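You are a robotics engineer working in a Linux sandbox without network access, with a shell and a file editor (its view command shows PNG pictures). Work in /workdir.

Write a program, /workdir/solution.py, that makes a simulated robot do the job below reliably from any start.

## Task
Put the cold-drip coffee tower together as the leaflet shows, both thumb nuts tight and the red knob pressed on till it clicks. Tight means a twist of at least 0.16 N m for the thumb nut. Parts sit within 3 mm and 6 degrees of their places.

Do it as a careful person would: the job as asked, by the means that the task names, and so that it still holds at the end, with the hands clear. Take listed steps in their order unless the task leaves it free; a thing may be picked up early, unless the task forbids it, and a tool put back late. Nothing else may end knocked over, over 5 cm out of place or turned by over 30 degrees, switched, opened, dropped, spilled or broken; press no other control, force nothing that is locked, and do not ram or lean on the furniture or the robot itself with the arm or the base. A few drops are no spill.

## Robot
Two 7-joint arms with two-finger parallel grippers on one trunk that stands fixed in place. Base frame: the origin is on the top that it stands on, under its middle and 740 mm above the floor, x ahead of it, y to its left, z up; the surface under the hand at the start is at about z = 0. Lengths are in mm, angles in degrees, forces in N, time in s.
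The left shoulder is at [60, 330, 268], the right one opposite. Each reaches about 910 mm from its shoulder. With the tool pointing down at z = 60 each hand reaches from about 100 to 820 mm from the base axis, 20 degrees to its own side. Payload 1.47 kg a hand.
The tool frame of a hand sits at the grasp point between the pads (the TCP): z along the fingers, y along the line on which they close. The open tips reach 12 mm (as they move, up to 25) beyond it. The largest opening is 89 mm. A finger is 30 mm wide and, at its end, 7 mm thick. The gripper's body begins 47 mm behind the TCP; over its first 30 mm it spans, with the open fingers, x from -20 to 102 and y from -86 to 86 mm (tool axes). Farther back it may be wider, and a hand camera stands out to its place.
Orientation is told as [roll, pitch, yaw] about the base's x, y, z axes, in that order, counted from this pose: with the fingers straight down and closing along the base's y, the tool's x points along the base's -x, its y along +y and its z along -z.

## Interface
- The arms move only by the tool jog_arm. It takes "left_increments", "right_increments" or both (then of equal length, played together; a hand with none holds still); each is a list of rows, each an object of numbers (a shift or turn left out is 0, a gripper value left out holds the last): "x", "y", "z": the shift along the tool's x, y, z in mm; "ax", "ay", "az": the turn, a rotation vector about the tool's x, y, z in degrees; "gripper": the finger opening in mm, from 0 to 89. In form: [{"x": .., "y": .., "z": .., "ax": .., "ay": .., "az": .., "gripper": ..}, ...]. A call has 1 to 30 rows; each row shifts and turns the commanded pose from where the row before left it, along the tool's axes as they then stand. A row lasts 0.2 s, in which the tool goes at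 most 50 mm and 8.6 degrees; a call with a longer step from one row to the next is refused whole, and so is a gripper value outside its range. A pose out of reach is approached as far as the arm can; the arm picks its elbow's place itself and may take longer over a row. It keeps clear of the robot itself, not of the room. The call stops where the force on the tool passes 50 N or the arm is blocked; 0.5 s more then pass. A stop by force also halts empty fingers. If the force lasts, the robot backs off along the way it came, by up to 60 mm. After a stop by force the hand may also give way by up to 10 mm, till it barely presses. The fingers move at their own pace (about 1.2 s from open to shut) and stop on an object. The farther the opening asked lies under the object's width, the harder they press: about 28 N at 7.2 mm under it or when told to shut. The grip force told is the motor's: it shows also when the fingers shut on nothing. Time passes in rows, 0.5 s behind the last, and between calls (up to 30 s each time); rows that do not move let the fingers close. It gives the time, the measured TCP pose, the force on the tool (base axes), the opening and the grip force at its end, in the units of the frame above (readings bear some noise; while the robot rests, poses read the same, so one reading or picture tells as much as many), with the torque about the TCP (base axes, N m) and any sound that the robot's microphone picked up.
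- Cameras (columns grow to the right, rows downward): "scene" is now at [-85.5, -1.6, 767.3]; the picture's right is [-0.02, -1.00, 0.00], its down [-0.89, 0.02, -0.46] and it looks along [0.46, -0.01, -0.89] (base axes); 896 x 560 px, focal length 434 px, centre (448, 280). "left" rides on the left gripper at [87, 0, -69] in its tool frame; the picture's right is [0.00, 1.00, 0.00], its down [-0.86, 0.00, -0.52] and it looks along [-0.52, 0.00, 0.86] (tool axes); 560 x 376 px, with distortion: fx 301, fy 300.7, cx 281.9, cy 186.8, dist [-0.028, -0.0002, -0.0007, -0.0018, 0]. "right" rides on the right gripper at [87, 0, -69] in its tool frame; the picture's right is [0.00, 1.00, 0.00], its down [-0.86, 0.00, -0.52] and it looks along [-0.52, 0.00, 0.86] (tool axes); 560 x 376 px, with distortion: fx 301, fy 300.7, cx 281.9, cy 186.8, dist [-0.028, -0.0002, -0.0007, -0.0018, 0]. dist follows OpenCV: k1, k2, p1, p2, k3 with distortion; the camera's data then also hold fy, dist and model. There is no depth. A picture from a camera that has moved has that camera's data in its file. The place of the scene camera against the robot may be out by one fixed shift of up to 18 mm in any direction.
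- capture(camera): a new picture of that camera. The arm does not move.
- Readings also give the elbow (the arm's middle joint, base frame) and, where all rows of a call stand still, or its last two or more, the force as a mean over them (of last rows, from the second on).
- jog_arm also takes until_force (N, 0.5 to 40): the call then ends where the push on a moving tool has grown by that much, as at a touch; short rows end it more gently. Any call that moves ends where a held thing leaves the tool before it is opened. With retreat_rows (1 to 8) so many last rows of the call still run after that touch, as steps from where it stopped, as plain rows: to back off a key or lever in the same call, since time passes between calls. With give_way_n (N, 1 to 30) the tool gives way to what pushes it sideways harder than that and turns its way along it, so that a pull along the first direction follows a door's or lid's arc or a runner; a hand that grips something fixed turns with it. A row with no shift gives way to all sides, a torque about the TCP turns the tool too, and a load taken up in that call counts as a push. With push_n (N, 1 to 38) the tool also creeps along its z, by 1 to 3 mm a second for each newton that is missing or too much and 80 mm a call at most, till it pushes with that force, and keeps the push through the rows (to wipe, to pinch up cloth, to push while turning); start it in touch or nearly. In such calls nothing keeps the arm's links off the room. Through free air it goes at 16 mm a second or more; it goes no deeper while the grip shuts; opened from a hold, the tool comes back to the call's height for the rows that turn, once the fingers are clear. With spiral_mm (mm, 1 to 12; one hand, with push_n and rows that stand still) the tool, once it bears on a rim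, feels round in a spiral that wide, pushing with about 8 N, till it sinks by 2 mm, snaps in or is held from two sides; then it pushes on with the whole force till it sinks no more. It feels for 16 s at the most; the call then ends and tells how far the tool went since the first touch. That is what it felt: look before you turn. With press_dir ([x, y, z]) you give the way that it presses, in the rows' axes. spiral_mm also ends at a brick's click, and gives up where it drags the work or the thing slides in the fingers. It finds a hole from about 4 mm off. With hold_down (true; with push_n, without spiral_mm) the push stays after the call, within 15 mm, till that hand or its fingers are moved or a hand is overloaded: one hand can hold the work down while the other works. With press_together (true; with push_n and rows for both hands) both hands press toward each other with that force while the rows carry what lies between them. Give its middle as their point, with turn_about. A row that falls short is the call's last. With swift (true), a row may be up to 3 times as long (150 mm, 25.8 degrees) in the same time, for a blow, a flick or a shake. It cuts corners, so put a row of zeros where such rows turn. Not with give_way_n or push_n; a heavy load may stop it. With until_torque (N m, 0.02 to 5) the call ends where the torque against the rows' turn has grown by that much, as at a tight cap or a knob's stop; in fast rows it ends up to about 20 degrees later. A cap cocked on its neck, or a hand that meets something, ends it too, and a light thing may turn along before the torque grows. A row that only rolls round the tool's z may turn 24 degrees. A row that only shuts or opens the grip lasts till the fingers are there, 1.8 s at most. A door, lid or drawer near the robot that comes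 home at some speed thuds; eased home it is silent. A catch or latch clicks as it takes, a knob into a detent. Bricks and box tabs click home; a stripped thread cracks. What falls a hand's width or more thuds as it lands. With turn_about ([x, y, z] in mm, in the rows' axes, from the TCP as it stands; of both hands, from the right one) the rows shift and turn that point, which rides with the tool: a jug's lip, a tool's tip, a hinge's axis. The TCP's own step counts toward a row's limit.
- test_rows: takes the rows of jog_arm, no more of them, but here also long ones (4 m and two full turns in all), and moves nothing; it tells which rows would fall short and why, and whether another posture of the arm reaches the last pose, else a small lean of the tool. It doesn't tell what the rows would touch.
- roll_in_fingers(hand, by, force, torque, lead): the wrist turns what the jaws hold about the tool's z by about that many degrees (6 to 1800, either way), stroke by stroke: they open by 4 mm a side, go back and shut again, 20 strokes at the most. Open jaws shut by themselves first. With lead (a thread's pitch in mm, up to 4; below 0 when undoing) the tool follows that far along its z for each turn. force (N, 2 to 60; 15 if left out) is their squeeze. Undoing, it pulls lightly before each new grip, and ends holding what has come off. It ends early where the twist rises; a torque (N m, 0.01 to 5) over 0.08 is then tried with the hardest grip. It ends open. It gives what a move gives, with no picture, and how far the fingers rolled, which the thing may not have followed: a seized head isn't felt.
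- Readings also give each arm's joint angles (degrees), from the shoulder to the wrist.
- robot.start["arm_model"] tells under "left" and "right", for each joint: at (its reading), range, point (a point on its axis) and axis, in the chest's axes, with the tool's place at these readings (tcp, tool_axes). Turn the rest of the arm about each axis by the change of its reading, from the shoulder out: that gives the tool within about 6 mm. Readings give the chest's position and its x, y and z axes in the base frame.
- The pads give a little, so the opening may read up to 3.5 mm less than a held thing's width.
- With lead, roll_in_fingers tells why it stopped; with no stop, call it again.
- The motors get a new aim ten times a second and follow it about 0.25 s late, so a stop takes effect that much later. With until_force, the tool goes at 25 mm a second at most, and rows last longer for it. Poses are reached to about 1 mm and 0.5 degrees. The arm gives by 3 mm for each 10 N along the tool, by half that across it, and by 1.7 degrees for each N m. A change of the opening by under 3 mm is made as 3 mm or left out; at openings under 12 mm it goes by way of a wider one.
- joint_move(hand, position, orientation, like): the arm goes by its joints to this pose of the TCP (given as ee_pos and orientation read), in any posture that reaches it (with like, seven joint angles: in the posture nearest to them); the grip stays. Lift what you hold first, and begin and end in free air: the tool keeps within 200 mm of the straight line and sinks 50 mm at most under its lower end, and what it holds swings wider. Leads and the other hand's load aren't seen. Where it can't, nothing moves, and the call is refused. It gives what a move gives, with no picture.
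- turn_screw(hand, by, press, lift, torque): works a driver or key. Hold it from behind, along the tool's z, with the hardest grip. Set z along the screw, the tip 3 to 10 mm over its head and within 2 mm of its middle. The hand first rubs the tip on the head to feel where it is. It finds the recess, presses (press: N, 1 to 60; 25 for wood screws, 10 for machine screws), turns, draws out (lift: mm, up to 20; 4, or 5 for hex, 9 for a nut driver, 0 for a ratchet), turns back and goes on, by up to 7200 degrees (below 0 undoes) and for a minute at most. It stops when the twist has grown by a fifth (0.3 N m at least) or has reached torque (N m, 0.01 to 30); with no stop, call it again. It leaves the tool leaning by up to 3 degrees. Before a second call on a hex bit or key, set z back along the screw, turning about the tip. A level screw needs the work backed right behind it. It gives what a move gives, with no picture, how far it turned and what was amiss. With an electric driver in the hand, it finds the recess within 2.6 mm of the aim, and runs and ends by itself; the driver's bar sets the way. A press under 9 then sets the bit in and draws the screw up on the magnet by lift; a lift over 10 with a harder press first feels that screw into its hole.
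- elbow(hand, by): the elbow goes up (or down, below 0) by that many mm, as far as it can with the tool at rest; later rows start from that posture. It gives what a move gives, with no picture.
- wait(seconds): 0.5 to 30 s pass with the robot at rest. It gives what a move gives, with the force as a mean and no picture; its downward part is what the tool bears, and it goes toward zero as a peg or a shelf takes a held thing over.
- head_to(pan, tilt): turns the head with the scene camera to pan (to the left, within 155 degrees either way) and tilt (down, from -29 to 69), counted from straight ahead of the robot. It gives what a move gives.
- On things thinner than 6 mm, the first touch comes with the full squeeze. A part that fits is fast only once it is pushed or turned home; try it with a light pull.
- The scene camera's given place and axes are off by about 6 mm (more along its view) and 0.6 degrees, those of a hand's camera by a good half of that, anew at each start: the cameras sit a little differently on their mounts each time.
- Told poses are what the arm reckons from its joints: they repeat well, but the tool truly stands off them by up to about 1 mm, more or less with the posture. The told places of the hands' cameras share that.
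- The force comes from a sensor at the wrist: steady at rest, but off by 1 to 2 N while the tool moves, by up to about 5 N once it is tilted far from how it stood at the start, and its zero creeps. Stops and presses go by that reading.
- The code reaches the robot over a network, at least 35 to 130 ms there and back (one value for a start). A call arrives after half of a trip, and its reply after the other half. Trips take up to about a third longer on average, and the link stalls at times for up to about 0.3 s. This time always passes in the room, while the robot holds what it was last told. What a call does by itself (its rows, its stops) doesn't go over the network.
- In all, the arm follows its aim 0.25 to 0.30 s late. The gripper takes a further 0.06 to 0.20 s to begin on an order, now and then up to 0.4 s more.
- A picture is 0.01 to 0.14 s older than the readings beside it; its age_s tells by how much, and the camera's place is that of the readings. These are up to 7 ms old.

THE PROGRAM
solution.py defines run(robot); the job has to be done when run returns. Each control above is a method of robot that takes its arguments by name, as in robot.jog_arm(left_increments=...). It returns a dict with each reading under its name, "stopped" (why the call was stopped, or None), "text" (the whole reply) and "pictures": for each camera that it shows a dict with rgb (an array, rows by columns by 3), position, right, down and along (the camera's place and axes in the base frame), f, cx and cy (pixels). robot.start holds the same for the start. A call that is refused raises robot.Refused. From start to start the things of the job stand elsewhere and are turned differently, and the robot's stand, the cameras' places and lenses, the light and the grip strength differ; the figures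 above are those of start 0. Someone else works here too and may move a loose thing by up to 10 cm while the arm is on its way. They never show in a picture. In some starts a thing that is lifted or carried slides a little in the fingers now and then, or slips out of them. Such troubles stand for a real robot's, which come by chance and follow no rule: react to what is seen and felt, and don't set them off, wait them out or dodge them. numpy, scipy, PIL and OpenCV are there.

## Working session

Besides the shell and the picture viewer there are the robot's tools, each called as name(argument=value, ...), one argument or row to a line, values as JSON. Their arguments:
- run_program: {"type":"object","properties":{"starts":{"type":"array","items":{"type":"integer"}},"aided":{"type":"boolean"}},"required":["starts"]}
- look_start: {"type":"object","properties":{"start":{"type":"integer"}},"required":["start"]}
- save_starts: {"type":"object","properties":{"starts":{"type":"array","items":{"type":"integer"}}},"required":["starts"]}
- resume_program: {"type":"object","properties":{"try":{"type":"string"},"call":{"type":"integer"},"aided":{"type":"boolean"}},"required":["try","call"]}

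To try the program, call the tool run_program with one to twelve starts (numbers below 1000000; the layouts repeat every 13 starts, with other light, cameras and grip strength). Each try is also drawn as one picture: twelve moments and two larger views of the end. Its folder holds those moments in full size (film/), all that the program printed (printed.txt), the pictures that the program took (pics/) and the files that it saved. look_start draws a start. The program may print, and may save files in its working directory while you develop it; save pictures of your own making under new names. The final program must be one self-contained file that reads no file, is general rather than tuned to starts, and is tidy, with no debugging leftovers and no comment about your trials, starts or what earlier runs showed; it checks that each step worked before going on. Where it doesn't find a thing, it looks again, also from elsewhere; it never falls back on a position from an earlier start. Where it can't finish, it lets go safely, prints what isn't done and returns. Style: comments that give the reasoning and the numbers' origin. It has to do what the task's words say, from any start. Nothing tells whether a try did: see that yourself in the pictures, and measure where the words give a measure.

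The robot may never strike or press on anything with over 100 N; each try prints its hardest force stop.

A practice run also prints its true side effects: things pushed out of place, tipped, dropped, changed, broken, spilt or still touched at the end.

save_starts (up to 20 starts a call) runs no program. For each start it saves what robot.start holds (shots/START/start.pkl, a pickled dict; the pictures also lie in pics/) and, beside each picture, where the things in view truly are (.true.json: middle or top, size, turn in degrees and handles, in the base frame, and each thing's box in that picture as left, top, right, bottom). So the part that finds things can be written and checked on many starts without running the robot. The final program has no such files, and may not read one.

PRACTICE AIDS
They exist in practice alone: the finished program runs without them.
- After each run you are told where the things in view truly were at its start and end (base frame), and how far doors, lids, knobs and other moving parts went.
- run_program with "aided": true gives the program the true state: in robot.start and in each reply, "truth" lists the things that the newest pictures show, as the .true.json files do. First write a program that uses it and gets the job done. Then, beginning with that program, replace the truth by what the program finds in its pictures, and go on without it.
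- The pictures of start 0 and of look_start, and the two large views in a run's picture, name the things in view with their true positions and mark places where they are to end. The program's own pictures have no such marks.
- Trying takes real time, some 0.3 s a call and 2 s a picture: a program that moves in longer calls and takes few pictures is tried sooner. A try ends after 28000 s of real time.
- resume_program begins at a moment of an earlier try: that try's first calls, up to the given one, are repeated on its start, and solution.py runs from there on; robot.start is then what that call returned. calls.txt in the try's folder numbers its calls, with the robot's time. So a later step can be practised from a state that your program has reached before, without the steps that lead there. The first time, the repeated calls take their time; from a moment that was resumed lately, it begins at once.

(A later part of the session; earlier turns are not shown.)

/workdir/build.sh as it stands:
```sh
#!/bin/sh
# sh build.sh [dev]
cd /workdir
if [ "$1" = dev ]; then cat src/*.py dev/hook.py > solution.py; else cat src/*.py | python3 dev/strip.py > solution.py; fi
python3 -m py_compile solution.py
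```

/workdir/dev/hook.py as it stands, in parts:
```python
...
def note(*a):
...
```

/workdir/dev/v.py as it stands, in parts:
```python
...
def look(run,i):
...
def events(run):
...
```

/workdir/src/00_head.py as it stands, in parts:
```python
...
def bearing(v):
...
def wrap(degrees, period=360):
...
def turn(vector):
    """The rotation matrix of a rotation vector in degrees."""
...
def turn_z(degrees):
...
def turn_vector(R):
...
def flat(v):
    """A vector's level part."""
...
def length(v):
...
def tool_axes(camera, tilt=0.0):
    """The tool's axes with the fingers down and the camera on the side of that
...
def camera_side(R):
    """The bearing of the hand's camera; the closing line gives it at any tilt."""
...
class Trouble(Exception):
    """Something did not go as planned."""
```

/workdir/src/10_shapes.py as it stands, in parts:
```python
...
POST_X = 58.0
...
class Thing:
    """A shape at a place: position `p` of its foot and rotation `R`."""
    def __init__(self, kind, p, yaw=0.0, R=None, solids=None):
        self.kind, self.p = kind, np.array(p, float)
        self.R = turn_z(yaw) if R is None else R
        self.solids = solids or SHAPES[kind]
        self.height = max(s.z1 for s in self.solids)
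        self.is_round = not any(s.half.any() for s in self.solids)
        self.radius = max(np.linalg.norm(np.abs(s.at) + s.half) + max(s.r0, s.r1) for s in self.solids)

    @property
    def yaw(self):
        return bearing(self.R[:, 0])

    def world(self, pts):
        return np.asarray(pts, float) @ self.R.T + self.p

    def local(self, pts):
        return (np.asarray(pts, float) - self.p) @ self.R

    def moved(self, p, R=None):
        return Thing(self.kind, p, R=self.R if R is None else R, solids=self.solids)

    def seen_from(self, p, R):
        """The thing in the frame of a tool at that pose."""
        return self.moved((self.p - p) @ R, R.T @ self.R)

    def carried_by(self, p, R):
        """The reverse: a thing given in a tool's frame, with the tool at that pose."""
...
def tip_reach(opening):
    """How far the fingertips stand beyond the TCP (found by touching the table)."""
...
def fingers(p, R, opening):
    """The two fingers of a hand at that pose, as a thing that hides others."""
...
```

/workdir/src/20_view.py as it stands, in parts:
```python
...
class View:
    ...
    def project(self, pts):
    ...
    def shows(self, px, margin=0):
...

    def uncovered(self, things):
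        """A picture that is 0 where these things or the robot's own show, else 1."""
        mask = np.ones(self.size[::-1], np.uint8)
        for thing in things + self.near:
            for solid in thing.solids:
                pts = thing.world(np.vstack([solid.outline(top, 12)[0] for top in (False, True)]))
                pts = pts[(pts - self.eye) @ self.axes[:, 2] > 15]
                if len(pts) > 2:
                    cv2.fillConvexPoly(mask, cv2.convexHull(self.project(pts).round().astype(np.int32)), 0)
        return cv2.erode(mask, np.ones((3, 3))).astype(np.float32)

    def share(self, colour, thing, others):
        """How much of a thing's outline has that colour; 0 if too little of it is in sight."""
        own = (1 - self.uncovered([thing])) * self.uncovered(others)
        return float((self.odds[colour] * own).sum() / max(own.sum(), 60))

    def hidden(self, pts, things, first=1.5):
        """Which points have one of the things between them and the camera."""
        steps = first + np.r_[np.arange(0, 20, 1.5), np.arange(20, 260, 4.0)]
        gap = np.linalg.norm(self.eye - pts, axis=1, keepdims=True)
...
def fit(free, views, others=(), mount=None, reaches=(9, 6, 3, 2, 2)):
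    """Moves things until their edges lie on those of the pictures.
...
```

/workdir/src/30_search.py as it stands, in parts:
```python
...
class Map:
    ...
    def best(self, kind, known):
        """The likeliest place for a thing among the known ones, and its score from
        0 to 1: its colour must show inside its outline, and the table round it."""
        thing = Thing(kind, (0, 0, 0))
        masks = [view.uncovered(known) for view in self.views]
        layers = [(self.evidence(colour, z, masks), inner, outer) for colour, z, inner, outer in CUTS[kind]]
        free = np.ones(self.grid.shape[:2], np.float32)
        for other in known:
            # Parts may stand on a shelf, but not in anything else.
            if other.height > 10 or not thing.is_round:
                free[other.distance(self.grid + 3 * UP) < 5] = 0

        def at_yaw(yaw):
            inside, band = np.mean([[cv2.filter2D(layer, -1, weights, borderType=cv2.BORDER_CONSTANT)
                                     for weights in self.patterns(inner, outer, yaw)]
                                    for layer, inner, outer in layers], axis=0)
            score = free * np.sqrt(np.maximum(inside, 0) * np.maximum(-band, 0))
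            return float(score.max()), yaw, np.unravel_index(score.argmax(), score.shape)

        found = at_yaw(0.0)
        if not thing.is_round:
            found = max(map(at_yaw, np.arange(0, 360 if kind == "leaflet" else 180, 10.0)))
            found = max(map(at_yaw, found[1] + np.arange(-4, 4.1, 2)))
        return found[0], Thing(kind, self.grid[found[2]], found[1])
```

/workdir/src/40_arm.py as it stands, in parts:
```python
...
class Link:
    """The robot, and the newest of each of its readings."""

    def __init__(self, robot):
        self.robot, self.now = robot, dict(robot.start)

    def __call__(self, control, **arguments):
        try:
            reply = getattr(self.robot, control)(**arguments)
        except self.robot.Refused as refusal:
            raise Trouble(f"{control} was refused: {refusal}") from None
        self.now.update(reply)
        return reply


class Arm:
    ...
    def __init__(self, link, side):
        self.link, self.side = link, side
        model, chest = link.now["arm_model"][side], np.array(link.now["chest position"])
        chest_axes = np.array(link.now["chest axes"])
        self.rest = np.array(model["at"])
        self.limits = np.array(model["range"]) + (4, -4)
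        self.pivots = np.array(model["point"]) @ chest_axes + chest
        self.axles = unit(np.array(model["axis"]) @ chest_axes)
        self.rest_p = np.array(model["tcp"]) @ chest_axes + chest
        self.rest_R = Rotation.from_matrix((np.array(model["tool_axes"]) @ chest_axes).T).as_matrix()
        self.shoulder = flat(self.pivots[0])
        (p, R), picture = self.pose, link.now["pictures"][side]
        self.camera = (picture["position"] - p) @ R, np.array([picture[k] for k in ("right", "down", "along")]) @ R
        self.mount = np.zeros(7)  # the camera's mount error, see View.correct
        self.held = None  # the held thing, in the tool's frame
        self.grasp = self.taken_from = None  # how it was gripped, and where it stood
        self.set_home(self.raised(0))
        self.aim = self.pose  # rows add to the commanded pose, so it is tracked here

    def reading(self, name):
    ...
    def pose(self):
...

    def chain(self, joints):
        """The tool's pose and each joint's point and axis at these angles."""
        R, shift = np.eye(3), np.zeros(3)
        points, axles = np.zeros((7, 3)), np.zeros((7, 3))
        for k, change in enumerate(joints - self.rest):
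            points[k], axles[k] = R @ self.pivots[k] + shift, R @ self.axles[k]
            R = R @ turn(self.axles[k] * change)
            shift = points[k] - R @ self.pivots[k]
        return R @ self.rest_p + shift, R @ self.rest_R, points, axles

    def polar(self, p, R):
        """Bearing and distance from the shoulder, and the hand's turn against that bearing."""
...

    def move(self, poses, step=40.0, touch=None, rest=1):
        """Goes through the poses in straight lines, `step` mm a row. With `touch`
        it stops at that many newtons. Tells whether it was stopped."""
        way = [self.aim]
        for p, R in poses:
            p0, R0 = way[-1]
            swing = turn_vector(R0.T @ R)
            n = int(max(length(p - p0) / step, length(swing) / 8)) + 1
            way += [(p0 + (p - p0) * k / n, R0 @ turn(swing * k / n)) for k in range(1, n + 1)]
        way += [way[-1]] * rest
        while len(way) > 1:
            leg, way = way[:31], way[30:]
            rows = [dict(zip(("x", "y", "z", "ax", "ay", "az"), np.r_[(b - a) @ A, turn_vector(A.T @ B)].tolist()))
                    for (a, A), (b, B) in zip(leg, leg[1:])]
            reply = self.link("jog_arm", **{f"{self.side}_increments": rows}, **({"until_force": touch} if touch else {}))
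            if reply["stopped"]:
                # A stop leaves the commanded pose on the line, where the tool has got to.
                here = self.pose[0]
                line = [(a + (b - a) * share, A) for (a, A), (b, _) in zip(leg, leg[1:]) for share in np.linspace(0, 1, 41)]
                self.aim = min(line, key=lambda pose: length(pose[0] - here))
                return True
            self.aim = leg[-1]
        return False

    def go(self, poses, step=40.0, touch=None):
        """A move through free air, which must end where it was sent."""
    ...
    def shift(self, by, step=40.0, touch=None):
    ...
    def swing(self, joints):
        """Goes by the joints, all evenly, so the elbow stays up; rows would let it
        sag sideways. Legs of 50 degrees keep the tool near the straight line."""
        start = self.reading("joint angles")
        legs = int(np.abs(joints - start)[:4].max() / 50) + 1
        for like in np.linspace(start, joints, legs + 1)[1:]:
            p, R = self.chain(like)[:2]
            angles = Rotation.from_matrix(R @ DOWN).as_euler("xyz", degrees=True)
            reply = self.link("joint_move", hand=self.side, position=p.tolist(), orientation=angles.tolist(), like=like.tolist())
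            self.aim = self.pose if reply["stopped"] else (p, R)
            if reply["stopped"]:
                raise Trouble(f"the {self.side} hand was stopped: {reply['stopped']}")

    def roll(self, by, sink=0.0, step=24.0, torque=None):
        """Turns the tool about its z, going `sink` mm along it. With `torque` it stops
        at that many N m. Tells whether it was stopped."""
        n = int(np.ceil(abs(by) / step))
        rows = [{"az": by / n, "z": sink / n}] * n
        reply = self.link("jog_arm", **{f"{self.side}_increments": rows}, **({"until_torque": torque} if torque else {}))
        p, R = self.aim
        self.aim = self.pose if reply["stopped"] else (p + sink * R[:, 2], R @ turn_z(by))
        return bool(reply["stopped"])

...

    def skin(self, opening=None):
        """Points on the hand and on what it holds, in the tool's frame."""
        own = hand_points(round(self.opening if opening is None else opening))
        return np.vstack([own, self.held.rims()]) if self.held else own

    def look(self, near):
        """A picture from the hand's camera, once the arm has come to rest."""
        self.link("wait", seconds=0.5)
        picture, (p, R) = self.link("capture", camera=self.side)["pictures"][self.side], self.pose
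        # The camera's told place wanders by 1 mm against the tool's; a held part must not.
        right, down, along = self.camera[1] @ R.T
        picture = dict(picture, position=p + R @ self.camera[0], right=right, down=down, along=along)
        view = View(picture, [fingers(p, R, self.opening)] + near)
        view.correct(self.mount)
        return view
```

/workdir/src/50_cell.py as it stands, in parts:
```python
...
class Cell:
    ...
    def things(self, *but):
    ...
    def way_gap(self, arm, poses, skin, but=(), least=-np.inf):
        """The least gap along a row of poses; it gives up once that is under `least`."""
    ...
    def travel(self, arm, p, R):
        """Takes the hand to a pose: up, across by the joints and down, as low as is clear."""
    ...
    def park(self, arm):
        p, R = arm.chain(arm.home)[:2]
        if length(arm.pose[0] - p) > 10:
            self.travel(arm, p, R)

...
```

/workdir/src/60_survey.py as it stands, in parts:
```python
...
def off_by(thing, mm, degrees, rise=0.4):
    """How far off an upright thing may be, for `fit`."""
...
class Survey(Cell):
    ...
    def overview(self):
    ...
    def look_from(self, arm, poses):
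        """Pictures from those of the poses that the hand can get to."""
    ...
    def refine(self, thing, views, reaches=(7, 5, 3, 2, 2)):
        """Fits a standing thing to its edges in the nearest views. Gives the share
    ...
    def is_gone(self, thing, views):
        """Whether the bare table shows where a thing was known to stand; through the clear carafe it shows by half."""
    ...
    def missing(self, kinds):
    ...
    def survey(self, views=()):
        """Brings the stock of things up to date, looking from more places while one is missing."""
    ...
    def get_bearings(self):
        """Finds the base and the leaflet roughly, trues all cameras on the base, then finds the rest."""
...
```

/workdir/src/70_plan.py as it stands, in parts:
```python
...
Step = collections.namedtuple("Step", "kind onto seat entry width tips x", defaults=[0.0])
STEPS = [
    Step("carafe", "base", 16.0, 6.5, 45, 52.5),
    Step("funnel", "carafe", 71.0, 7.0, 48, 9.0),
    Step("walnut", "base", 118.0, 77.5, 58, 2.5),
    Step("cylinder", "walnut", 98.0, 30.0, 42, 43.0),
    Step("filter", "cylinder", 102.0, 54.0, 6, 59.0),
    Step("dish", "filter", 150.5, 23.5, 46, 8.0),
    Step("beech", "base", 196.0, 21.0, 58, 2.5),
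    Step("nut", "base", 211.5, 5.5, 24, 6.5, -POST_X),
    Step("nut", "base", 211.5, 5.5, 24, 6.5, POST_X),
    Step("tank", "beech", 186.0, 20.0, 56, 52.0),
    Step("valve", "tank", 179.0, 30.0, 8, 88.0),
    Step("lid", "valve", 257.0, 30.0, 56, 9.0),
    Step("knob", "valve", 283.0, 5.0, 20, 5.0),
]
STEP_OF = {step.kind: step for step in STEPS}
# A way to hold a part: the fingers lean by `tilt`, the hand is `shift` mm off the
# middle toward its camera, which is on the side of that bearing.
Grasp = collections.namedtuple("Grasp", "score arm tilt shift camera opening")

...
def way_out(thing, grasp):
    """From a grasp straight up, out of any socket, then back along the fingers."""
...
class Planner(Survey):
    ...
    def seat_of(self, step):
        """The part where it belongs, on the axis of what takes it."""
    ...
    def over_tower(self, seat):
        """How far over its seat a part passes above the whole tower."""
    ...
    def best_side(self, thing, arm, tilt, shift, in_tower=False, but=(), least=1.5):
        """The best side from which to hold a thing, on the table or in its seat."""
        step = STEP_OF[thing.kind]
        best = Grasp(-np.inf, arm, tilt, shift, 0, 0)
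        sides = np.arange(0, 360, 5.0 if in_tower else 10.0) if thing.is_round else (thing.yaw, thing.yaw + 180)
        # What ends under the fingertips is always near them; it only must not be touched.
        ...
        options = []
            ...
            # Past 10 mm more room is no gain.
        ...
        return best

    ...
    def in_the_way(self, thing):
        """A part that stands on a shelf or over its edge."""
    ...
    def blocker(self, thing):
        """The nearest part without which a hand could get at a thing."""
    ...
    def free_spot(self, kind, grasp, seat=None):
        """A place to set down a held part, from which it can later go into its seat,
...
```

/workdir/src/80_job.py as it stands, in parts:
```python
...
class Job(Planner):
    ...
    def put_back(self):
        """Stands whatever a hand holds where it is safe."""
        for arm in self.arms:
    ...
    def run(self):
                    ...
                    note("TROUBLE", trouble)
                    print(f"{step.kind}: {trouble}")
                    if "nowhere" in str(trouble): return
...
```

```bash
cd /workdir && cat > dev/t_sl2.py <<'EOF'
exec(open('/workdir/dev/v.py').read())
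import multiprocessing as mp
def job(a):
    run,i,kind=a; o=look(run,i)
    if o.held is None: return
    p,R=o.pose; oth=o.tower+o.loose; part=o.held
    if part.is_round: part.R=part.R@turn_z(bearing(part.R.T@R[:,1])-90)
    y=0 if part.is_round else 1; out=[]; t0=time.time()
    for dz in (0,3,6,9):
        t=part.moved(part.p-dz*UP)
        q,=fit([(t,(1,.5,.4 if dz==0 else 1.5,.3,.3,y))],[o.view],oth,reaches=(4,3,2,2)); out.append('%.2f(%4.1f,%4.1f)'%(q,*((t.p-part.p)@part.R)[[0,2]]))
    w=part.moved(part.p); q,=fit([(w,(4,.5,4,.4,3,y))],[o.view],oth,reaches=(14,10,6,4,3,2,2))
    return '%s %3d %-8s '%(run[-3:],i,kind)+' '.join(out)+' wide %.2f(%4.1f,%4.1f,%4.1f)'%(q,*((w.p-part.p)@part.R)[[0,2]],turn_vector(part.R.T@w.R)[1])
jobs=[]
for run in sys.argv[1:]:
    seen={}
    for i,ev,k,line in events(run):
        if ev=='in':
            seen[k]=seen.get(k,0)+1
            if seen[k]<=(7 if k=='filter' and '139' in run else 1): jobs.append((run,i,k))
with mp.Pool(2) as P:
    for r in P.map(job,jobs):
        if r: print(r)
EOF
time python3 dev/t_sl2.py 015_start139 015_start135 015_start131
```

```text
139  27 carafe   0.55( 0.1, 0.0) 0.54( 0.1,-0.0) 0.38(-0.4,-5.2) 0.35( 1.9,-11.3) wide 0.56( 0.0, 0.6,-0.4)
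139  33 funnel   0.97( 0.2,-0.2) 0.91( 0.7,-0.8) 0.07( 0.0,-6.0) 0.07(-0.1,-9.3) wide 0.94( 0.1,-0.2, 0.7)
139  39 walnut   0.95( 0.1, 0.2) 0.95( 0.1, 0.2) 0.51(-0.4,-0.5) 0.06(-0.7,-7.9) wide 0.95( 0.2, 0.2,-0.0)
139  45 cylinder 0.51(-1.0,-0.5) 0.83(-0.1,-2.6) 0.82( 0.1,-2.8) 0.20(-0.5,-9.1) wide 0.83(-0.2,-2.5, 0.3)
139  51 filter   0.84(-0.4,-0.1) 0.93( 1.1,-2.3) 0.91( 1.4,-2.7) 0.44( 0.3,-8.3) wide 0.93( 1.3,-2.4,-0.2)
139  55 filter   0.88(-0.1,-0.0) 0.90( 0.9,-2.1) 0.89( 1.4,-3.0) 0.39( 1.7,-6.6) wide 0.92( 0.5,-1.2,-0.8)
139  56 filter   0.85( 0.2,-0.0) 0.90( 1.1,-1.8) 0.92( 1.7,-3.0) 0.40( 1.4,-6.3) wide 0.93( 1.0,-1.5,-0.8)
139  57 filter   0.80(-1.0,-0.1) 0.82( 0.4,-2.6) 0.59( 0.3,-5.3) 0.62( 0.1,-9.1) wide 0.84(-0.3,-1.3, 0.9)
139  58 filter   0.78(-0.3,-0.0) 0.87( 0.8,-1.9) 0.52( 0.2,-5.7) 0.49( 0.3,-8.5) wide 0.89( 0.8,-2.3,-2.8)
139  59 filter   0.85(-0.4,-0.1) 0.93( 0.7,-2.0) 0.62( 0.4,-5.4) 0.59( 0.5,-8.2) wide 0.94( 0.3,-1.6,-1.7)
139  60 filter   0.86(-0.9,-0.1) 0.89( 0.4,-2.3) 0.90( 1.3,-4.0) 0.55( 0.8,-7.6) wide 0.98( 0.1,-2.1,-1.4)
139  92 dish     0.81( 0.5,-0.1) 0.22(-0.3,-2.3) 0.15(-0.1,-5.6) 0.18( 0.2,-8.5) wide 0.86( 0.5,-0.2, 0.5)
139  98 beech    0.95( 0.0, 0.0) 0.95( 0.1,-0.0) 0.96( 0.1,-0.1) 0.03(-0.5,-8.8) wide 0.95( 0.0, 0.0,-0.1)
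139 104 nut      0.95( 0.1,-0.1) 0.94( 0.7,-0.8) 0.15(-0.4,-6.8) 0.16( 0.3,-8.5) wide 0.95( 0.2,-0.3, 0.4)
139 116 tank     0.73( 0.3,-0.2) 0.20( 0.1,-3.3) 0.23( 0.0,-6.2) 0.16( 0.2,-7.9) wide 0.77( 0.5,-0.2,-0.3)
139 122 valve    0.75( 1.0,-0.0) 0.73( 1.4,-0.8) 0.36( 0.2,-5.7) 0.40( 0.3,-8.5) wide 0.77( 1.1, 0.4,-0.5)
139 128 lid      0.82( 0.8, 0.1) 0.82( 0.9,-0.1) 0.04( 0.2,-5.1) 0.07( 0.2,-8.7) wide 0.81( 0.3, 0.4, 0.5)
139 134 knob     0.91( 1.8, 0.6) 0.24(-0.4,-4.3) 0.25(-0.1,-6.1) 0.30( 0.1,-8.7) wide 0.98( 1.0, 1.3,-0.6)
135  34 carafe   0.44( 0.2,-0.1) 0.45( 0.3,-0.3) 0.31( 0.0,-6.5) 0.20( 0.5,-8.3) wide 0.44( 0.2,-0.3, 0.3)
135  43 funnel   0.68( 0.2,-0.0) 0.67( 0.5,-0.2) 0.03( 0.1,-5.8) 0.00( 0.0,-9.0) wide 0.67( 2.1,-0.7, 0.2)
135  53 walnut   0.94( 0.0,-0.0) 0.94( 0.0,-0.1) 0.17(-0.4,-4.1) 0.06(-0.0,-8.4) wide 0.94( 0.0,-0.0, 0.1)
135  59 cylinder 0.78(-0.1, 0.0) 0.77( 0.1,-0.2) 0.20(-0.5,-6.2) 0.28(-0.2,-10.0) wide 0.78(-0.1, 0.0, 0.1)
135  72 filter   0.93(-0.1,-0.1) 0.97( 0.9,-2.0) 0.98( 1.4,-2.7) 0.52( 2.4,-5.9) wide 0.97( 0.8,-1.5,-0.5)
135  78 dish     0.70( 0.2, 0.1) 0.70( 0.4,-0.0) 0.12(-0.0,-5.6) 0.17(-0.0,-8.6) wide 0.71(-0.4, 0.6, 0.7)
135  84 beech    0.95(-0.0, 0.1) 0.95(-0.0, 0.1) 0.94( 0.0, 0.0) 0.05(-0.1,-8.4) wide 0.95(-0.0, 0.1,-0.1)
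135  90 nut      0.87( 2.1, 0.2) 0.24( 0.8,-1.0) 0.26(-0.2,-6.3) 0.20( 0.4,-8.2) wide 0.61( 4.1,-2.8, 1.8)
135 102 tank     0.52( 0.3,-0.2) 0.54( 0.4,-0.3) 0.19( 0.3,-4.9) 0.14(-0.2,-9.3) wide 0.52( 0.4,-0.2, 0.1)
135 108 valve    0.70( 0.5, 0.1) 0.64( 0.9,-1.4) 0.61( 1.7,-3.2) 0.33( 0.1,-8.8) wide 0.69( 0.7,-0.4,-0.4)
135 114 lid      0.76( 0.5, 0.0) 0.76( 0.7,-0.2) 0.07(-0.0,-6.4) 0.08( 0.2,-8.3) wide 0.80( 0.0, 0.5, 0.6)
135 120 knob     1.00( 0.5, 0.2) 0.08(-0.1,-3.3) 0.20(-0.2,-6.6) 0.18( 0.4,-7.8) wide 1.00( 0.3, 0.3,-0.3)
131  27 carafe   0.57( 0.0, 0.2) 0.43( 0.7,-1.7) 0.44(-0.6,-5.0) 0.33( 1.5,-10.7) wide 0.60(-0.3, 1.5,-0.6)
131  34 funnel   0.90( 0.3,-0.2) 0.89( 0.8,-0.8) 0.10(-0.2,-5.9) 0.15(-0.4,-9.2) wide 0.87( 0.1,-0.1, 0.8)
131  40 walnut   0.96(-0.0, 0.0) 0.96(-0.0,-0.0) 0.96( 0.0,-0.1) 0.03(-0.2,-8.4) wide 0.96(-0.1, 0.0,-0.0)
131  46 cylinder 0.83( 0.0,-0.1) 0.83( 0.2,-0.3) 0.22(-0.5,-6.2) 0.31(-0.1,-10.2) wide 0.83( 0.1,-0.1, 0.0)
131  59 filter   0.94( 0.0,-0.1) 0.98( 1.1,-1.5) 0.98( 1.4,-1.8) 0.53(-0.3,-9.2) wide 0.98( 1.3,-1.5, 0.0)
real	0m39.363s
user	0m36.887s
sys	0m0.338s
```

```bash
cd /workdir && cp -r src tmp/src_015 && python3 - <<'EOF'
import re
def sub(path, old, new, count=1):
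    s=open(path).read()
    assert old in s, (path, old)
    open(path,'w').write(s.replace(old,new,count))

A='src/40_arm.py'
sub(A,'''    """The robot, and the newest of each of its readings."""

    def __init__(self, robot):
        self.robot, self.now = robot, dict(robot.start)
''','''    """The robot, the newest of each of its readings, and the sounds it has heard."""

    def __init__(self, robot):
        self.robot, self.now, self.sounds = robot, dict(robot.start), []
''')
sub(A,'''        self.now.update(reply)
''','''        self.now.update(reply)
        if reply.get("heard"):
            self.sounds.append(str(reply["heard"]))
''')
sub(A,'''        self.grasp = self.taken_from = None  # how it was gripped, and where it stood
''','''        self.grasp = None  # how it was gripped
        self.lost = None  # the last thing that slipped out, as it hung in the fingers
''')
sub(A,'''    def move(self, poses, step=40.0, touch=None, rest=1):''','''    def order(self, control, **arguments):
        """Sends a move and tells whether it was stopped. The pads give by up to
        3.5 mm; if the fingers end closer than that, the held part is gone."""
        stopped = bool(self.link(control, **arguments)["stopped"])
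        if self.held and self.opening < self.grasp.width - 3.5:
            self.lost, self.held, self.aim = self.held.carried_by(*self.pose), None, self.pose
            raise Trouble(f"the {self.lost.kind} slipped out of the fingers")
        return stopped

    def jog(self, rows, **options):
        options[f"{self.side}_increments"] = rows
        return self.order("jog_arm", **{name: value for name, value in options.items() if value is not None})

    def move(self, poses, step=40.0, touch=None, rest=1):''')
sub(A,'''            reply = self.link("jog_arm", **{f"{self.side}_increments": rows}, **({"until_force": touch} if touch else {}))
            if reply["stopped"]:
''','''            if self.jog(rows, until_force=touch):
''')
sub(A,'''            reply = self.link("joint_move", hand=self.side, position=p.tolist(), orientation=angles.tolist(), like=like.tolist())
            self.aim = self.pose if reply["stopped"] else (p, R)
            if reply["stopped"]:
                raise Trouble(f"the {self.side} hand was stopped: {reply['stopped']}")
''','''            if self.order("joint_move", hand=self.side, position=p.tolist(), orientation=angles.tolist(), like=like.tolist()):
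                self.aim = self.pose
                raise Trouble(f"the {self.side} hand was stopped on its way")
            self.aim = p, R
''')
s=open(A).read()
a=s.index('    def roll(self'); b=s.index('    def skin(self')
s=s[:a]+'''    def press(self, force, rows=1, **yielding):
        """Pushes straight down with that force, giving way or feeling round as asked."""
        self.jog([{}] * rows, push_n=force, press_dir=(-UP @ self.pose[1]).tolist(), **yielding)
        self.aim = self.pose

    def roll(self, by, sink=0.0, step=24.0, torque=None):
        """Turns the tool about its z, going `sink` mm along it. With `torque` it stops
        at that many N m. Tells whether it was stopped."""
        n = int(abs(by) / step) + 1
        stopped = self.jog([{"az": by / n, "z": sink / n}] * n, until_torque=torque)
        self.aim = self.pose
        return stopped

    def grip(self, opening):
        self.jog([{"gripper": float(np.clip(opening, 0, 89))}])

    def let_go(self, opening):
        """Opens the hand, and gives what it held at the place where it is now."""
        part, self.held = self.held.carried_by(*self.pose), None
        self.grip(opening)
        return part

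'''+s[b:]
s=s.replace('''        self.link("wait", seconds=0.5)
        picture,''','''        self.order("wait", seconds=0.5)
        picture,''')
open(A,'w').write(s)

V='src/20_view.py'
sub(V,'''    def share(self, colour, thing, others):
        """How much of a thing's outline has that colour; 0 if too little of it is in sight."""
        own = (1 - self.uncovered([thing])) * self.uncovered(others)
        return float((self.odds[colour] * own).sum() / max(own.sum(), 60))
''','''    def share(self, colour, thing, others):
        """How much of a thing's outline has that colour; 0 if too little of it is in sight."""
        own = self.cover([thing])
        seen = own * (1 - self.cover(others + self.near))
        if not self.shows(self.project(thing.middle)) or seen.sum() < max(0.4 * own.sum(), 40):
            return 0.0
        return float((self.odds[colour] * seen).sum() / seen.sum())
''')
sub(V,'''    def uncovered(self, things):
        """A picture that is 0 where these things or the robot's own show, else 1."""
        mask = np.ones(self.size[::-1], np.uint8)
        for thing in things + self.near:
''','''    def cover(self, things):
        """A picture that is 1 where these things show, else 0."""
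        mask = np.zeros(self.size[::-1], np.uint8)
        for thing in things:
''')
sub(V,'''.round().astype(np.int32)), 0)
        return cv2.erode(mask, np.ones((3, 3))).astype(np.float32)''','''.round().astype(np.int32)), 1)
        return cv2.dilate(mask, np.ones((3, 3))).astype(np.float32)''')
sub('src/30_search.py','masks = [view.uncovered(known) for view in self.views]','masks = [1 - view.cover(known + view.near) for view in self.views]')
sub('src/10_shapes.py','''    def world(self, pts):''','''    @property
    def middle(self):
        return self.p + self.R[:, 2] * self.height / 2

    @property
    def lean(self):
        """Degrees between its axis and the upright."""
        return float(np.degrees(np.arccos(np.clip(self.R[2, 2], -1, 1))))

    def world(self, pts):''')

P='src/70_plan.py'
s=open(P).read()
a=s.index('STEPS = ['); b=s.index('STEP_OF =')
s=s[:a]+'''STEPS = [
    Step("carafe", "base", 16.0, 6.5, 45, 52.5),
    Step("funnel", "carafe", 71.0, 7.0, 48, 7.5),
    Step("walnut", "base", 118.0, 77.5, 58, 2.5),
    Step("cylinder", "walnut", 98.0, 30.0, 42, 43.0),
    Step("filter", "cylinder", 102.0, 54.0, 6, 58.0),
    Step("dish", "filter", 150.0, 24.0, 46, 7.0),
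    Step("beech", "base", 196.0, 21.0, 58, 2.5),
    Step("nut", "base", 211.5, 5.5, 24, 5.0, -POST_X),
    Step("nut", "base", 211.5, 5.5, 24, 5.0, POST_X),
    Step("tank", "beech", 186.0, 20.0, 56, 52.0),
    Step("valve", "tank", 178.0, 31.0, 8, 88.0),
    Step("lid", "valve", 257.5, 29.0, 56, 7.5),
    Step("knob", "valve", 277.5, 8.5, 20, 4.0),
]
'''+s[b:]
s=s.replace('''Grasp = collections.namedtuple("Grasp", "score arm tilt shift camera opening")''','''Grasp = collections.namedtuple("Grasp", "score arm tilt shift width camera opening")''')
s=s.replace("best = Grasp(-np.inf, arm, tilt, shift, 0, 0)","best = Grasp(-np.inf, arm, tilt, shift, step.width, 0, 0)")
open(P,'w').write(s)
EOF
rm src/80_job.py
cat > src/75_handle.py <<'EOF'


# ---------------------------------------------------------------- taking up and setting down

TOUCH = 4.0  # N; the wrist's reading wanders by 1 to 2 N on the move


class Handler(Planner):
    """Takes parts up, watches them in the fingers, and sets them down."""

    def approach(self, thing, grasp):
        """Brings the open hand over a part and has a close look at it and its neighbours."""
        arm = grasp.arm
        self.travel(arm, *way_out(thing, grasp)[-1])
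        arm.grip(grasp.opening)
        view = self.look(arm)
        views = [view, self.overview()]
        for other in self.loose + [self.base]:
            if other.kind != "leaflet" and self.is_gone(other, views):
                raise Trouble(f"the {other.kind} is no longer where it was")
        found, = fit([off_by(thing, 8, 4)], [view], self.things(thing), reaches=(12, 9, 6, 3, 2, 2))
        note("hover", found, thing.p, thing.yaw)
        if found < 0.35:
            self.loose.remove(thing)
            raise Trouble(f"the {thing.kind} doesn't show where it was expected")
        for other in self.loose:
            if other is not thing and other.kind != "leaflet" and length(other.p - thing.p) < other.radius + 130:
                self.refine(other, [view])

    def pick(self, thing, grasp):
        arm = grasp.arm
        self.approach(thing, grasp)
        if not thing.is_round:
            grasp = grasp._replace(camera=grasp.camera + wrap(thing.yaw - grasp.camera, 180))
        way = way_out(thing, grasp)
        arm.go(way[-1:])
        try:
            arm.go(way[-2::-1], step=5, touch=TOUCH)
            # 10 mm under the width gives the full 28 N, and is no more than the fingers travel if it slips.
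            arm.grip(grasp.width - 10)
            if abs(arm.opening - grasp.width + 0.5) > 2.5:
                raise Trouble(f"the fingers didn't close on the {thing.kind}")
            if thing.is_round:
                thing.R = thing.R @ turn_z(bearing(arm.pose[1][:, 1] @ thing.R) - 90)
            found, = fit([off_by(thing, 3, 2)], [self.look(arm)], self.things(thing), reaches=(6, 3, 2, 2))
            arm.held, arm.grasp = thing.seen_from(*arm.pose), grasp
            note("held", found, arm.held.p, arm.opening)
            self.loose.remove(thing)
            arm.move(way[1:], step=15)
        except Trouble:
            arm.grip(grasp.opening)
            arm.move(way[-1:], step=15)
            raise

    def pose_for(self, arm, goal, camera):
        """The tool's pose that stands the held part upright on the goal, the camera near that bearing."""
        part, R = arm.held.carried_by(*arm.pose), arm.pose[1]
        swing = wrap(camera - camera_side(R))
        if not part.is_round:
            swing += wrap(goal.yaw - part.yaw - swing, 180)
        R = turn(np.degrees(np.cross(turn_z(swing) @ part.R[:, 2], UP))) @ turn_z(swing) @ R
        return goal.p - R @ arm.held.p, R

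    def find_in_hand(self, arm, view):
        """Looks how the part lies in the fingers now. One picture hardly tells a slide down
        from a shift away, so a slide is believed only if it fits clearly better."""
        known = arm.held.carried_by(*arm.pose)
        yaw = 0 if known.is_round else 1
        # The part's y is the closing line, along which the fingers hold it fast.
        guesses = [(0, (1.2, 0.7, 0.3, 0.3, 0.3, yaw), (4, 3, 2, 2), 0.12),
                   (3, (1, 0.5, 1.5, 0.3, 0.3, yaw), (4, 3, 2, 2), 0.0),
                   (6.5, (1, 0.5, 1.5, 0.3, 0.3, yaw), (4, 3, 2, 2), 0.0),
                   (0, (4, 0.5, 4, 0.4, 3, yaw), (14, 10, 6, 4, 3, 2, 2), -0.04)]
        fits = []
        for slid, spread, reaches, credit in guesses:
            part = known.moved(known.p - slid * UP)
            fits.append((fit([(part, spread)], [view], self.things(), reaches=reaches)[0] + credit, part))
        found, part = max(fits, key=lambda pair: pair[0])
        note("in hand", np.array([f for f, _ in fits]), (part.p - known.p) @ known.R, turn_vector(known.R.T @ part.R))
        if found > 0.4:
            arm.held = part.seen_from(*arm.pose)

    def put_down(self, arm, goal, grasp):
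        """Stands the held part on the table, or the valve in its holder."""
        way = way_out(goal, grasp)
        self.travel(arm, *way[-1])
        self.find_in_hand(arm, self.look(arm))
        p, R = self.pose_for(arm, goal, grasp.camera)
        way = [(q + p - way[0][0], R) for q, _ in way]
        try:
            if not arm.move(way[:0:-1], step=5, touch=TOUCH):
                arm.move([(p - 8 * UP, R)], step=1.5, touch=TOUCH)
            if arm.pose[0][2] > p[2] + 10:
                raise Trouble(f"something is in the way of the {goal.kind}")
            part = arm.let_go(grasp.opening)
            note("put down", part.p, goal.p)
            self.loose.append(Thing(part.kind, flat(part.p) + goal.p[2] * UP, part.yaw))
        finally:
            if not arm.held:
                arm.grip(grasp.opening)
            arm.move([pose for pose in way[1:] if pose[0][2] > arm.aim[0][2]], step=15)

    def fetch(self, step):
        """Gets a part into a hand, in a grip from which it can go into the tower."""
        for _ in range(5):
            seat = self.seat_of(step)
            choice = [t for t in self.loose if t.kind == step.kind]
            if not choice:
                raise Trouble(f"the {step.kind} is nowhere to be seen")
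            thing = min(choice, key=lambda t: length(t.p - seat.p))
            other = self.in_the_way(thing)
            plan = None if other else self.plan(thing, seat)
            if plan is None:
                other = other or self.blocker(thing)
                if other:
                    thing, seat = other, None
                plan = self.plan(thing, seat) or self.plan(thing, seat, least=0.0)
            if plan is None:
                raise Trouble(f"no hand can get at the {thing.kind}")
            grasp, direct = plan
            self.tried[thing.kind, grasp.arm, grasp.tilt] += 1
            note("plan", thing.kind, grasp.arm.side, grasp[2:], grasp.score, direct)
            self.pick(thing, grasp)
            if direct:
                return grasp.arm
            self.put_down(grasp.arm, *self.free_spot(thing.kind, grasp, seat))
        raise Trouble(f"the {step.kind} can't be gripped as the tower needs it")
EOF
cat > src/80_build.py <<'EOF'


# ---------------------------------------------------------------- building

NUT_DOWN = 206.0  # mm; the foot of a nut that bears on the beech shelf
STROKE = 138.0  # degrees that the wrist turns to either side of its middle


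class Builder(Handler):
    """Sets held parts into the tower, tightens the nuts and presses the knob on."""

    def find_tower(self, view, but=()):
        """Looks where the base is; the parts on it go with it."""
        base = self.base
        riders = [t.seen_from(base.p, base.R) for t in self.tower[1:]]
        found, = fit([(base, (3, 3, 0.3, 0.1, 0.1, 1))], [view], self.things(base) + list(but), reaches=(6, 4, 3, 2, 2))
        # It stands on the table: what the fit gives for height and lean is only noise.
        base.p, base.R = flat(base.p), turn_z(base.yaw)
        for part, rider in zip(self.tower[1:], riders):
            moved = rider.carried_by(base.p, base.R)
            part.p, part.R = moved.p, moved.R
        note("tower", found, base.p, base.yaw)
        if found < 0.3:
            raise Trouble("the tower doesn't show where it was")

    def measure(self, step, arm, close=True):
        """Looks where the tower and the held part are, in one and the same
        picture, so that the errors of arm and camera fall out."""
        view = self.look(arm)
        self.find_in_hand(arm, view)
        part = arm.held.carried_by(*arm.pose)
        self.find_tower(view, [part])
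        onto = next(t for t in self.tower if t.kind == step.onto)
        if onto is not self.base and close:
            before = onto.p
            spread = (1, 1, 0.2, 0.1, 0.1, 0 if onto.is_round else 0.3)
            seen, = fit([(onto, spread)], [view], self.things(onto) + [part], reaches=(4, 3, 2, 2))
            note("onto", seen, onto.p - before)

    def line_up(self, arm, goal, above):
        """Brings the held part's foot to `above` mm over the goal, within half a millimetre.

        The motors take no step under 1 mm or half a degree, so the hand backs off
        by more than that and comes again, which lands anew to about 0.25 mm."""
        for attempt in range(6):
            part = arm.held.carried_by(*arm.pose)
            miss = goal.p + above * UP - part.p
            twist = 0.0 if part.is_round else wrap(goal.yaw - part.yaw, 180)
            if length(miss[:2]) + POST_X * abs(np.radians(twist)) / 2 < 0.4 + 0.05 * attempt and abs(miss[2]) < 1.5:
                break
            gain = 1.0 if attempt == 0 else 0.6
            p, R = arm.aim[0] + gain * miss, turn_z(gain * twist) @ arm.aim[1]
            arm.move([(p + (2.5, 2.5, 4), turn_z(0 if part.is_round else 1.5) @ R), (p, R)], rest=2)
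        note("  line", attempt, miss, twist)

    def sink(self, arm, seat):
        """Lowers the held part till it bears, and gives how far it still is over its seat."""
        def left():
            return arm.held.carried_by(*arm.pose).p[2] - seat.p[2]

        # A shelf rubs on both posts, and its chamfers have to shove the arm aside.
        touched = arm.shift(-(left() + 7) * UP, step=1.5, touch=7 if seat.is_round else 12)
        note("down", touched, left(), arm.pose[0], arm.reading("force"))
        return left()

    def insert(self, step, arm, camera):
        """Lowers the held part into its seat. Where it stands on a rim, the hand gives way
        to the chamfers, then feels round for the hole, then lifts it and looks again."""
        above, before = step.entry + 4, np.inf
        for attempt in range(4):
            self.measure(step, arm)
            seat = self.seat_of(step)
            p, R = self.pose_for(arm, seat, camera)
            arm.move([(p + above * UP, R)], rest=2)
            self.line_up(arm, seat, above)
            left = self.sink(arm, seat)
            # Giving way lets the wrist turn too, which would jam a shelf on its posts.
            if left > 2 and seat.is_round:
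                arm.press(10, rows=20, give_way_n=1)
                left = self.sink(arm, seat)
            if left > 2:
                self.find_in_hand(arm, self.look(arm))
                left = self.sink(arm, seat)
            if left > max(2, min(8, step.entry - 3)):
                arm.press(7, spiral_mm=3 + attempt)
                left = self.sink(arm, seat)
            # Well inside and no deeper on a second try: it is home, and has slid in the fingers.
            if left < 2 or (left < 8 and (left < step.entry - 8 or abs(left - before) < 1 and attempt > 1)):
                return
            above, before = min(left + 6, step.entry + 4), left
            arm.shift(7 * UP)
        raise Trouble(f"the {step.kind} doesn't go into its seat")

    def sits_right(self, part, step):
        """Whether a part is well within the 3 mm and 6 degrees that are asked."""
        off = part.p - self.seat_of(step).p
        lowest = NUT_DOWN - step.seat if step.kind == "nut" else 0
        return length(off[:2]) < 3 and lowest - 2.5 < off[2] < 2.3 and part.lean < 4.5

    def place(self, step, arm):
        """Brings the held part into the tower, lets go, and looks whether it sits right."""
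        seat = self.seat_of(step)
        grasp = self.best_side(seat, arm, arm.grasp.tilt, arm.grasp.shift, in_tower=True)
        note("place", grasp[2:], grasp.score)
        if not np.isfinite(grasp.score):
            raise Trouble(f"the hand has no room to bring the {step.kind} in")
        high = self.over_tower(seat)
        p, R = self.pose_for(arm, seat, grasp.camera)
        self.travel(arm, p + high * UP, R)
        self.measure(step, arm, close=False)
        p, R = self.pose_for(arm, self.seat_of(step), grasp.camera)
        arm.go([(p + high * UP, R)])
        try:
            # A touch on the way down is left to the insertion, which lifts and looks again.
            arm.move([(p + (step.entry + 10) * UP, R)], step=5, touch=TOUCH)
            self.insert(step, arm, grasp.camera)
            part = arm.let_go(grasp.opening)
        finally:
            if not arm.held:
                arm.grip(grasp.opening)
            arm.move([(flat(arm.aim[0]) + (p[2] + high + 10) * UP, arm.aim[1])], step=15)
        part.p[2] = seat.p[2]
        self.tower.append(part)
        view = self.look(arm)
        self.find_tower(view)
        found, = fit([(part, (1.5, 1.5, 1, 1, 1, 0 if part.is_round else 1))], [view], self.things(part), reaches=(5, 3, 2, 2))
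        note("check", found, self.base.local(part.p), part.lean)
        if found < 0.4 or not self.sits_right(part, step):
            raise Trouble(f"the {step.kind} doesn't seem to sit right")

    def free_arm(self, spot):
        """The arm that is out already, else the one that reaches the spot with most ease."""
        return min(self.arms, key=lambda arm: (arm.is_parked, abs(length(flat(spot) - arm.shoulder) - 430)))

    def tighten(self, step):
        """Runs a nut down in strokes of the wrist, and pulls it up past the torque that is asked."""
        nut, axis = self.tower[-1], flat(self.seat_of(step).p)
        arm = self.free_arm(axis)
        # The fingertips stay 5 mm over the shelf, and have the knurl at any height of the nut.
        p = axis + (NUT_DOWN + 5 + tip_reach(step.width)) * UP
        R = tool_axes(bearing(axis - arm.shoulder) + STROKE)
        arm.grip(step.width + 10)
        self.travel(arm, p + 30 * UP, R)
        self.find_tower(self.look(arm))
        p[:2] = self.seat_of(step).p[:2]
        arm.go([(p + 30 * UP, R)])
        try:
            arm.go([(p + 4 * UP, R)], step=5, touch=TOUCH)
            seated = False
            for stroke in range(20):
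                arm.move([(p + (2, 2, 4), R), (p, R)], rest=2)
                arm.grip(step.width - 10)
                if arm.opening < step.width - 3.5:
                    raise Trouble("the nut isn't on its post")
                if not seated:
                    # The thread's lead is 1 mm a turn; running free, the nut takes under 0.05 N m.
                    seated = arm.roll(2 * STROKE, sink=2 * STROKE / 360, torque=0.1)
                    note("stroke", stroke, seated, arm.polar(*arm.pose)[2], arm.pose[0] - p, arm.reading("force"), arm.reading("wrist_torque"))
                else:
                    # 0.16 N m is asked. The pads slip at about 0.25, so the last bit of turn can't strip the thread.
                    seated = arm.roll(150, step=5.2, torque=0.19)
                    note("pull", stroke, seated, arm.polar(*arm.pose)[2], arm.pose[0] - p, arm.reading("force"), arm.reading("wrist_torque"))
                    if seated:
                        arm.roll(35, step=5)
                        note("pulled", arm.reading("force"), arm.reading("wrist_torque"))
                        break
                arm.grip(step.width + 10)
                arm.roll(arm.polar(*arm.pose)[2] - STROKE)
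            else:
                raise Trouble("the nut doesn't come tight")
        finally:
            arm.grip(step.width + 10)
            arm.shift(40 * UP, step=10)
        nut.p = flat(p) + NUT_DOWN * UP
        found, = fit([(nut, (1, 1, 1.5, 0.5, 0.5, 0))], [self.look(arm)], self.things(nut), reaches=(5, 3, 2, 2))
        note("nut", found, self.base.local(nut.p))
        if found < 0.4 or nut.p[2] > NUT_DOWN + 2:
            raise Trouble("the nut isn't down on the shelf")

    def press_on(self):
        """Presses on the knob with the shut fingers, harder and harder, till it clicks."""
        knob = self.tower[-1]
        arm = self.free_arm(knob.p)
        arm.grip(0)
        top = knob.p + (knob.height + tip_reach(0)) * UP
        sides = sorted(np.arange(0, 360, 20.0), key=lambda side: abs(wrap(side - camera_side(arm.aim[1]))))
        R = next((R for R in map(tool_axes, sides) if self.way_gap(arm, [(top + 5 * UP, R)], arm.skin(), [knob]) > 8), None)
        if R is None:
            raise Trouble("the hand has no room over the knob")
        self.travel(arm, top + 20 * UP, R)
        try:
            # Push fits take up to 45 N; the stop comes 0.25 s late, which adds about 5 N.
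            for force in (12, 20, 30, 40, 40):
                arm.move([(top + 4 * UP, R)], step=5)
                arm.move([(top - 20 * UP, R)], step=1.2, touch=force)
                note("press", force, arm.pose[0] - top, self.link.sounds)
                if "snap" in self.link.sounds:
                    return
        finally:
            arm.move([(top + 40 * UP, R)], step=15)
        raise Trouble("the knob doesn't click")
EOF
cat > src/90_job.py <<'EOF'


# ---------------------------------------------------------------- the whole job

class Job(Builder):
    """Follows the leaflet step by step, and takes stock anew whenever something goes wrong."""

    def put_back(self):
        """Stands whatever a hand holds where it is safe."""
        for arm in self.arms:
            if arm.held and arm.held.kind == "valve":
                holder = next(t for t in self.loose if t.kind == "holder")
                self.put_down(arm, Thing("valve", holder.world(SOCKET)), arm.grasp)
            elif arm.held:
                self.put_down(arm, *self.free_spot(arm.held.kind, arm.grasp))

    def round_about(self, spot):
        """Slanting views of a spot from all round, as far as the hands get there."""
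        views = []
        for arm in sorted(self.arms, key=lambda a: a.is_parked):
            poses = []
            for twist in (-120, -45, 45, 120):
                R = tool_axes(bearing(spot - arm.shoulder) + twist, -15)
                # The camera looks 31 degrees inward of the fingers, and 46 off the upright so.
                poses.append((spot - 260 * R @ arm.camera[1][2] - R @ arm.camera[0], R))
            views += self.look_from(arm, poses)
            if len(views) >= 4:
                break
        return views

    def take_stock(self, step):
        self.put_back()
        seat = self.seat_of(step)
        views = self.round_about(seat.middle)
        if len(self.tower) - 1 > self.done:
            self.tower.pop()
        if self.missing([step.kind] * (2 if step.kind == "nut" else 1)):
            part = seat.moved(seat.p)
            found, = fit([(part, (2, 2, 2, 2, 2, 0 if part.is_round else 1))], views, self.things(), reaches=(7, 5, 3, 2, 2))
            note("seat?", found, part.p - seat.p, part.lean)
            if found > 0.35 and self.sits_right(part, step):
                self.tower.append(part)
                return
        self.survey(views)

    def run(self):
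        self.done = 0
        self.get_bearings()
        troubles = 0
        while self.done < len(STEPS) and troubles < 4:
            step = STEPS[self.done]
            try:
                if troubles:
                    self.take_stock(step)
                if len(self.tower) - 1 == self.done:
                    self.link.sounds.clear()
                    self.place(step, self.fetch(step))
                if step.kind == "nut":
                    self.tighten(step)
                if step.kind == "knob" and "snap" not in self.link.sounds:
                    self.press_on()
                self.done, troubles = self.done + 1, 0
                self.tried.clear()
            except Trouble as trouble:
                note("TROUBLE", trouble, self.link.sounds)
                print(f"{step.kind}: {trouble}")
                troubles += 1
                if "nowhere" in str(trouble): return
        for arm in self.arms:
            self.park(arm)
        print("done", self.done)


def run(robot):
    Job(robot).run()
EOF
python3 - <<'EOF'
def sub(path, old, new, count=1):
    s=open(path).read()
    assert old in s, (path, old)
    open(path,'w').write(s.replace(old,new,count))
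sub('/workdir/src/40_arm.py','''    def chain(self, joints):''','''    @property
    def is_parked(self):
        return length(self.pose[0] - self.chain(self.home)[0]) < 10

    def chain(self, joints):''')
sub('/workdir/src/50_cell.py','''        p, R = arm.chain(arm.home)[:2]
        if length(arm.pose[0] - p) > 10:
            self.travel(arm, p, R)''','''        if not arm.is_parked:
            self.travel(arm, *arm.chain(arm.home)[:2])''')
EOF
grep -n "uncovered" -r src dev | head
```

```text
(no output)
```

```bash
cd /workdir && grep -h ' tower ' runs/015*/log.txt | awk '{print $4}' | sort -n | head -8 | tr '\n' ' '; echo; grep -h ' check ' runs/015*/log.txt | awk '{print $4}' | sort -n | head -12 | tr '\n' ' '; cat dev/t_plan.py | head -40
cat >> dev/hook.py <<'EOF'
EOF
sh build.sh dev && python3 -c "import solution" && python3 -m pyflakes solution.py 2>/dev/null | head
```

```text
0.25 0.48 0.49 0.51 0.52 0.54 0.55 0.55 
0.30 0.35 0.49 0.57 0.59 0.60 0.61 0.63 0.63 0.63 0.64 0.66 exec(open('/workdir/dev/v.py').read())
import json
class Fake: pass
for n in map(int,sys.argv[1:]):
    r=Fake(); r.start=pickle.load(open(f'/workdir/shots/{n}/start.pkl','rb')); j=Job(r)
    tr=[]
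    for m in (n,n+13,n+26):
      for f in glob.glob(f'/workdir/shots/{m}/pics/*.true.json'):
        for t in json.load(open(f))['things']:
            if not any(t['name']==s['name'] and length(np.subtract(t['centre'],s['centre']))<15 for s in tr): tr.append(t)
    ts=truth_things(tr); j.tower=[t for t in ts if t.kind=='base']; j.loose=[t for t in ts if t.kind!='base']
    for k,p in {1:('filter',(86,-7,0)),5:('carafe',(138,422,0)),9:('filter',(220,242,0)),7:('knob',(93,14,0))}.items():
        if k==n%13: j.loose.append(Thing(*p))
    j.outline_table(View(r.start['pictures']['scene']))
    def setarm(a,q):
        p,R=a.chain(q)[:2]; j.link.now[a.side+'_ee_pos']=p; j.link.now[a.side+'_orientation']=Rotation.from_matrix(R@DOWN).as_euler('xyz',degrees=True); j.link.now[a.side+'_joint angles']=q; a.aim=(p,R)
    for a in j.arms:
        setarm(a,a.solve(a.shoulder+(230,0,540),tool_axes(0)))
        a.swing=lambda q,a=a:setarm(a,q); a.go=lambda poses,a=a,**k:setarm(a,a.solve(*poses[-1]) if a.solve(*poses[-1]) is not None else a.reading('joint angles'))
    out=[]; t0=time.time()
    def pick(t,g):
        a=g.arm; w=way_out(t,g); j.travel(a,*w[-1]); a.held=t.seen_from(*w[0]); j.loose.remove(t); a.grasp=g; j.link.now[a.side+'_grip_width']=STEP_OF[t.kind].width
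        out.append('%s:%s%s%s %.0f'%(t.kind[:4],a.side[0],'' if not g.tilt else '(%d)'%g.tilt,'' if not g.shift else '[%d]'%g.shift,g.score))
    def put_down(a,t,g): j.travel(a,*way_out(t,g)[-1]); a.held=None; j.loose.append(t); out[-1]+='->%d,%d'%tuple(t.p[:2])
    j.pick=pick; j.put_down=put_down
    j.choose_homes()
    for st in STEPS:
        j.tried.clear()
        try:
            a=j.fetch(st); seat=j.seat_of(st); g=j.best_side(seat,a,a.grasp.tilt,a.grasp.shift,in_tower=True); out[-1]+='/%.0f'%g.score
            p,R=grasp_pose(seat,g); j.travel(a,p+j.over_tower(seat)*UP,R); a.held=None; a.go([(p+(j.over_tower(seat)+10)*UP,R)])
        except Trouble as e:
            out.append(st.kind+':'+str(e).upper())
            for a in j.arms: a.held=None
        j.tower.append(j.seat_of(st))
    print(n,'%.0fs'%(time.time()-t0),', '.join(out),flush=True)
```

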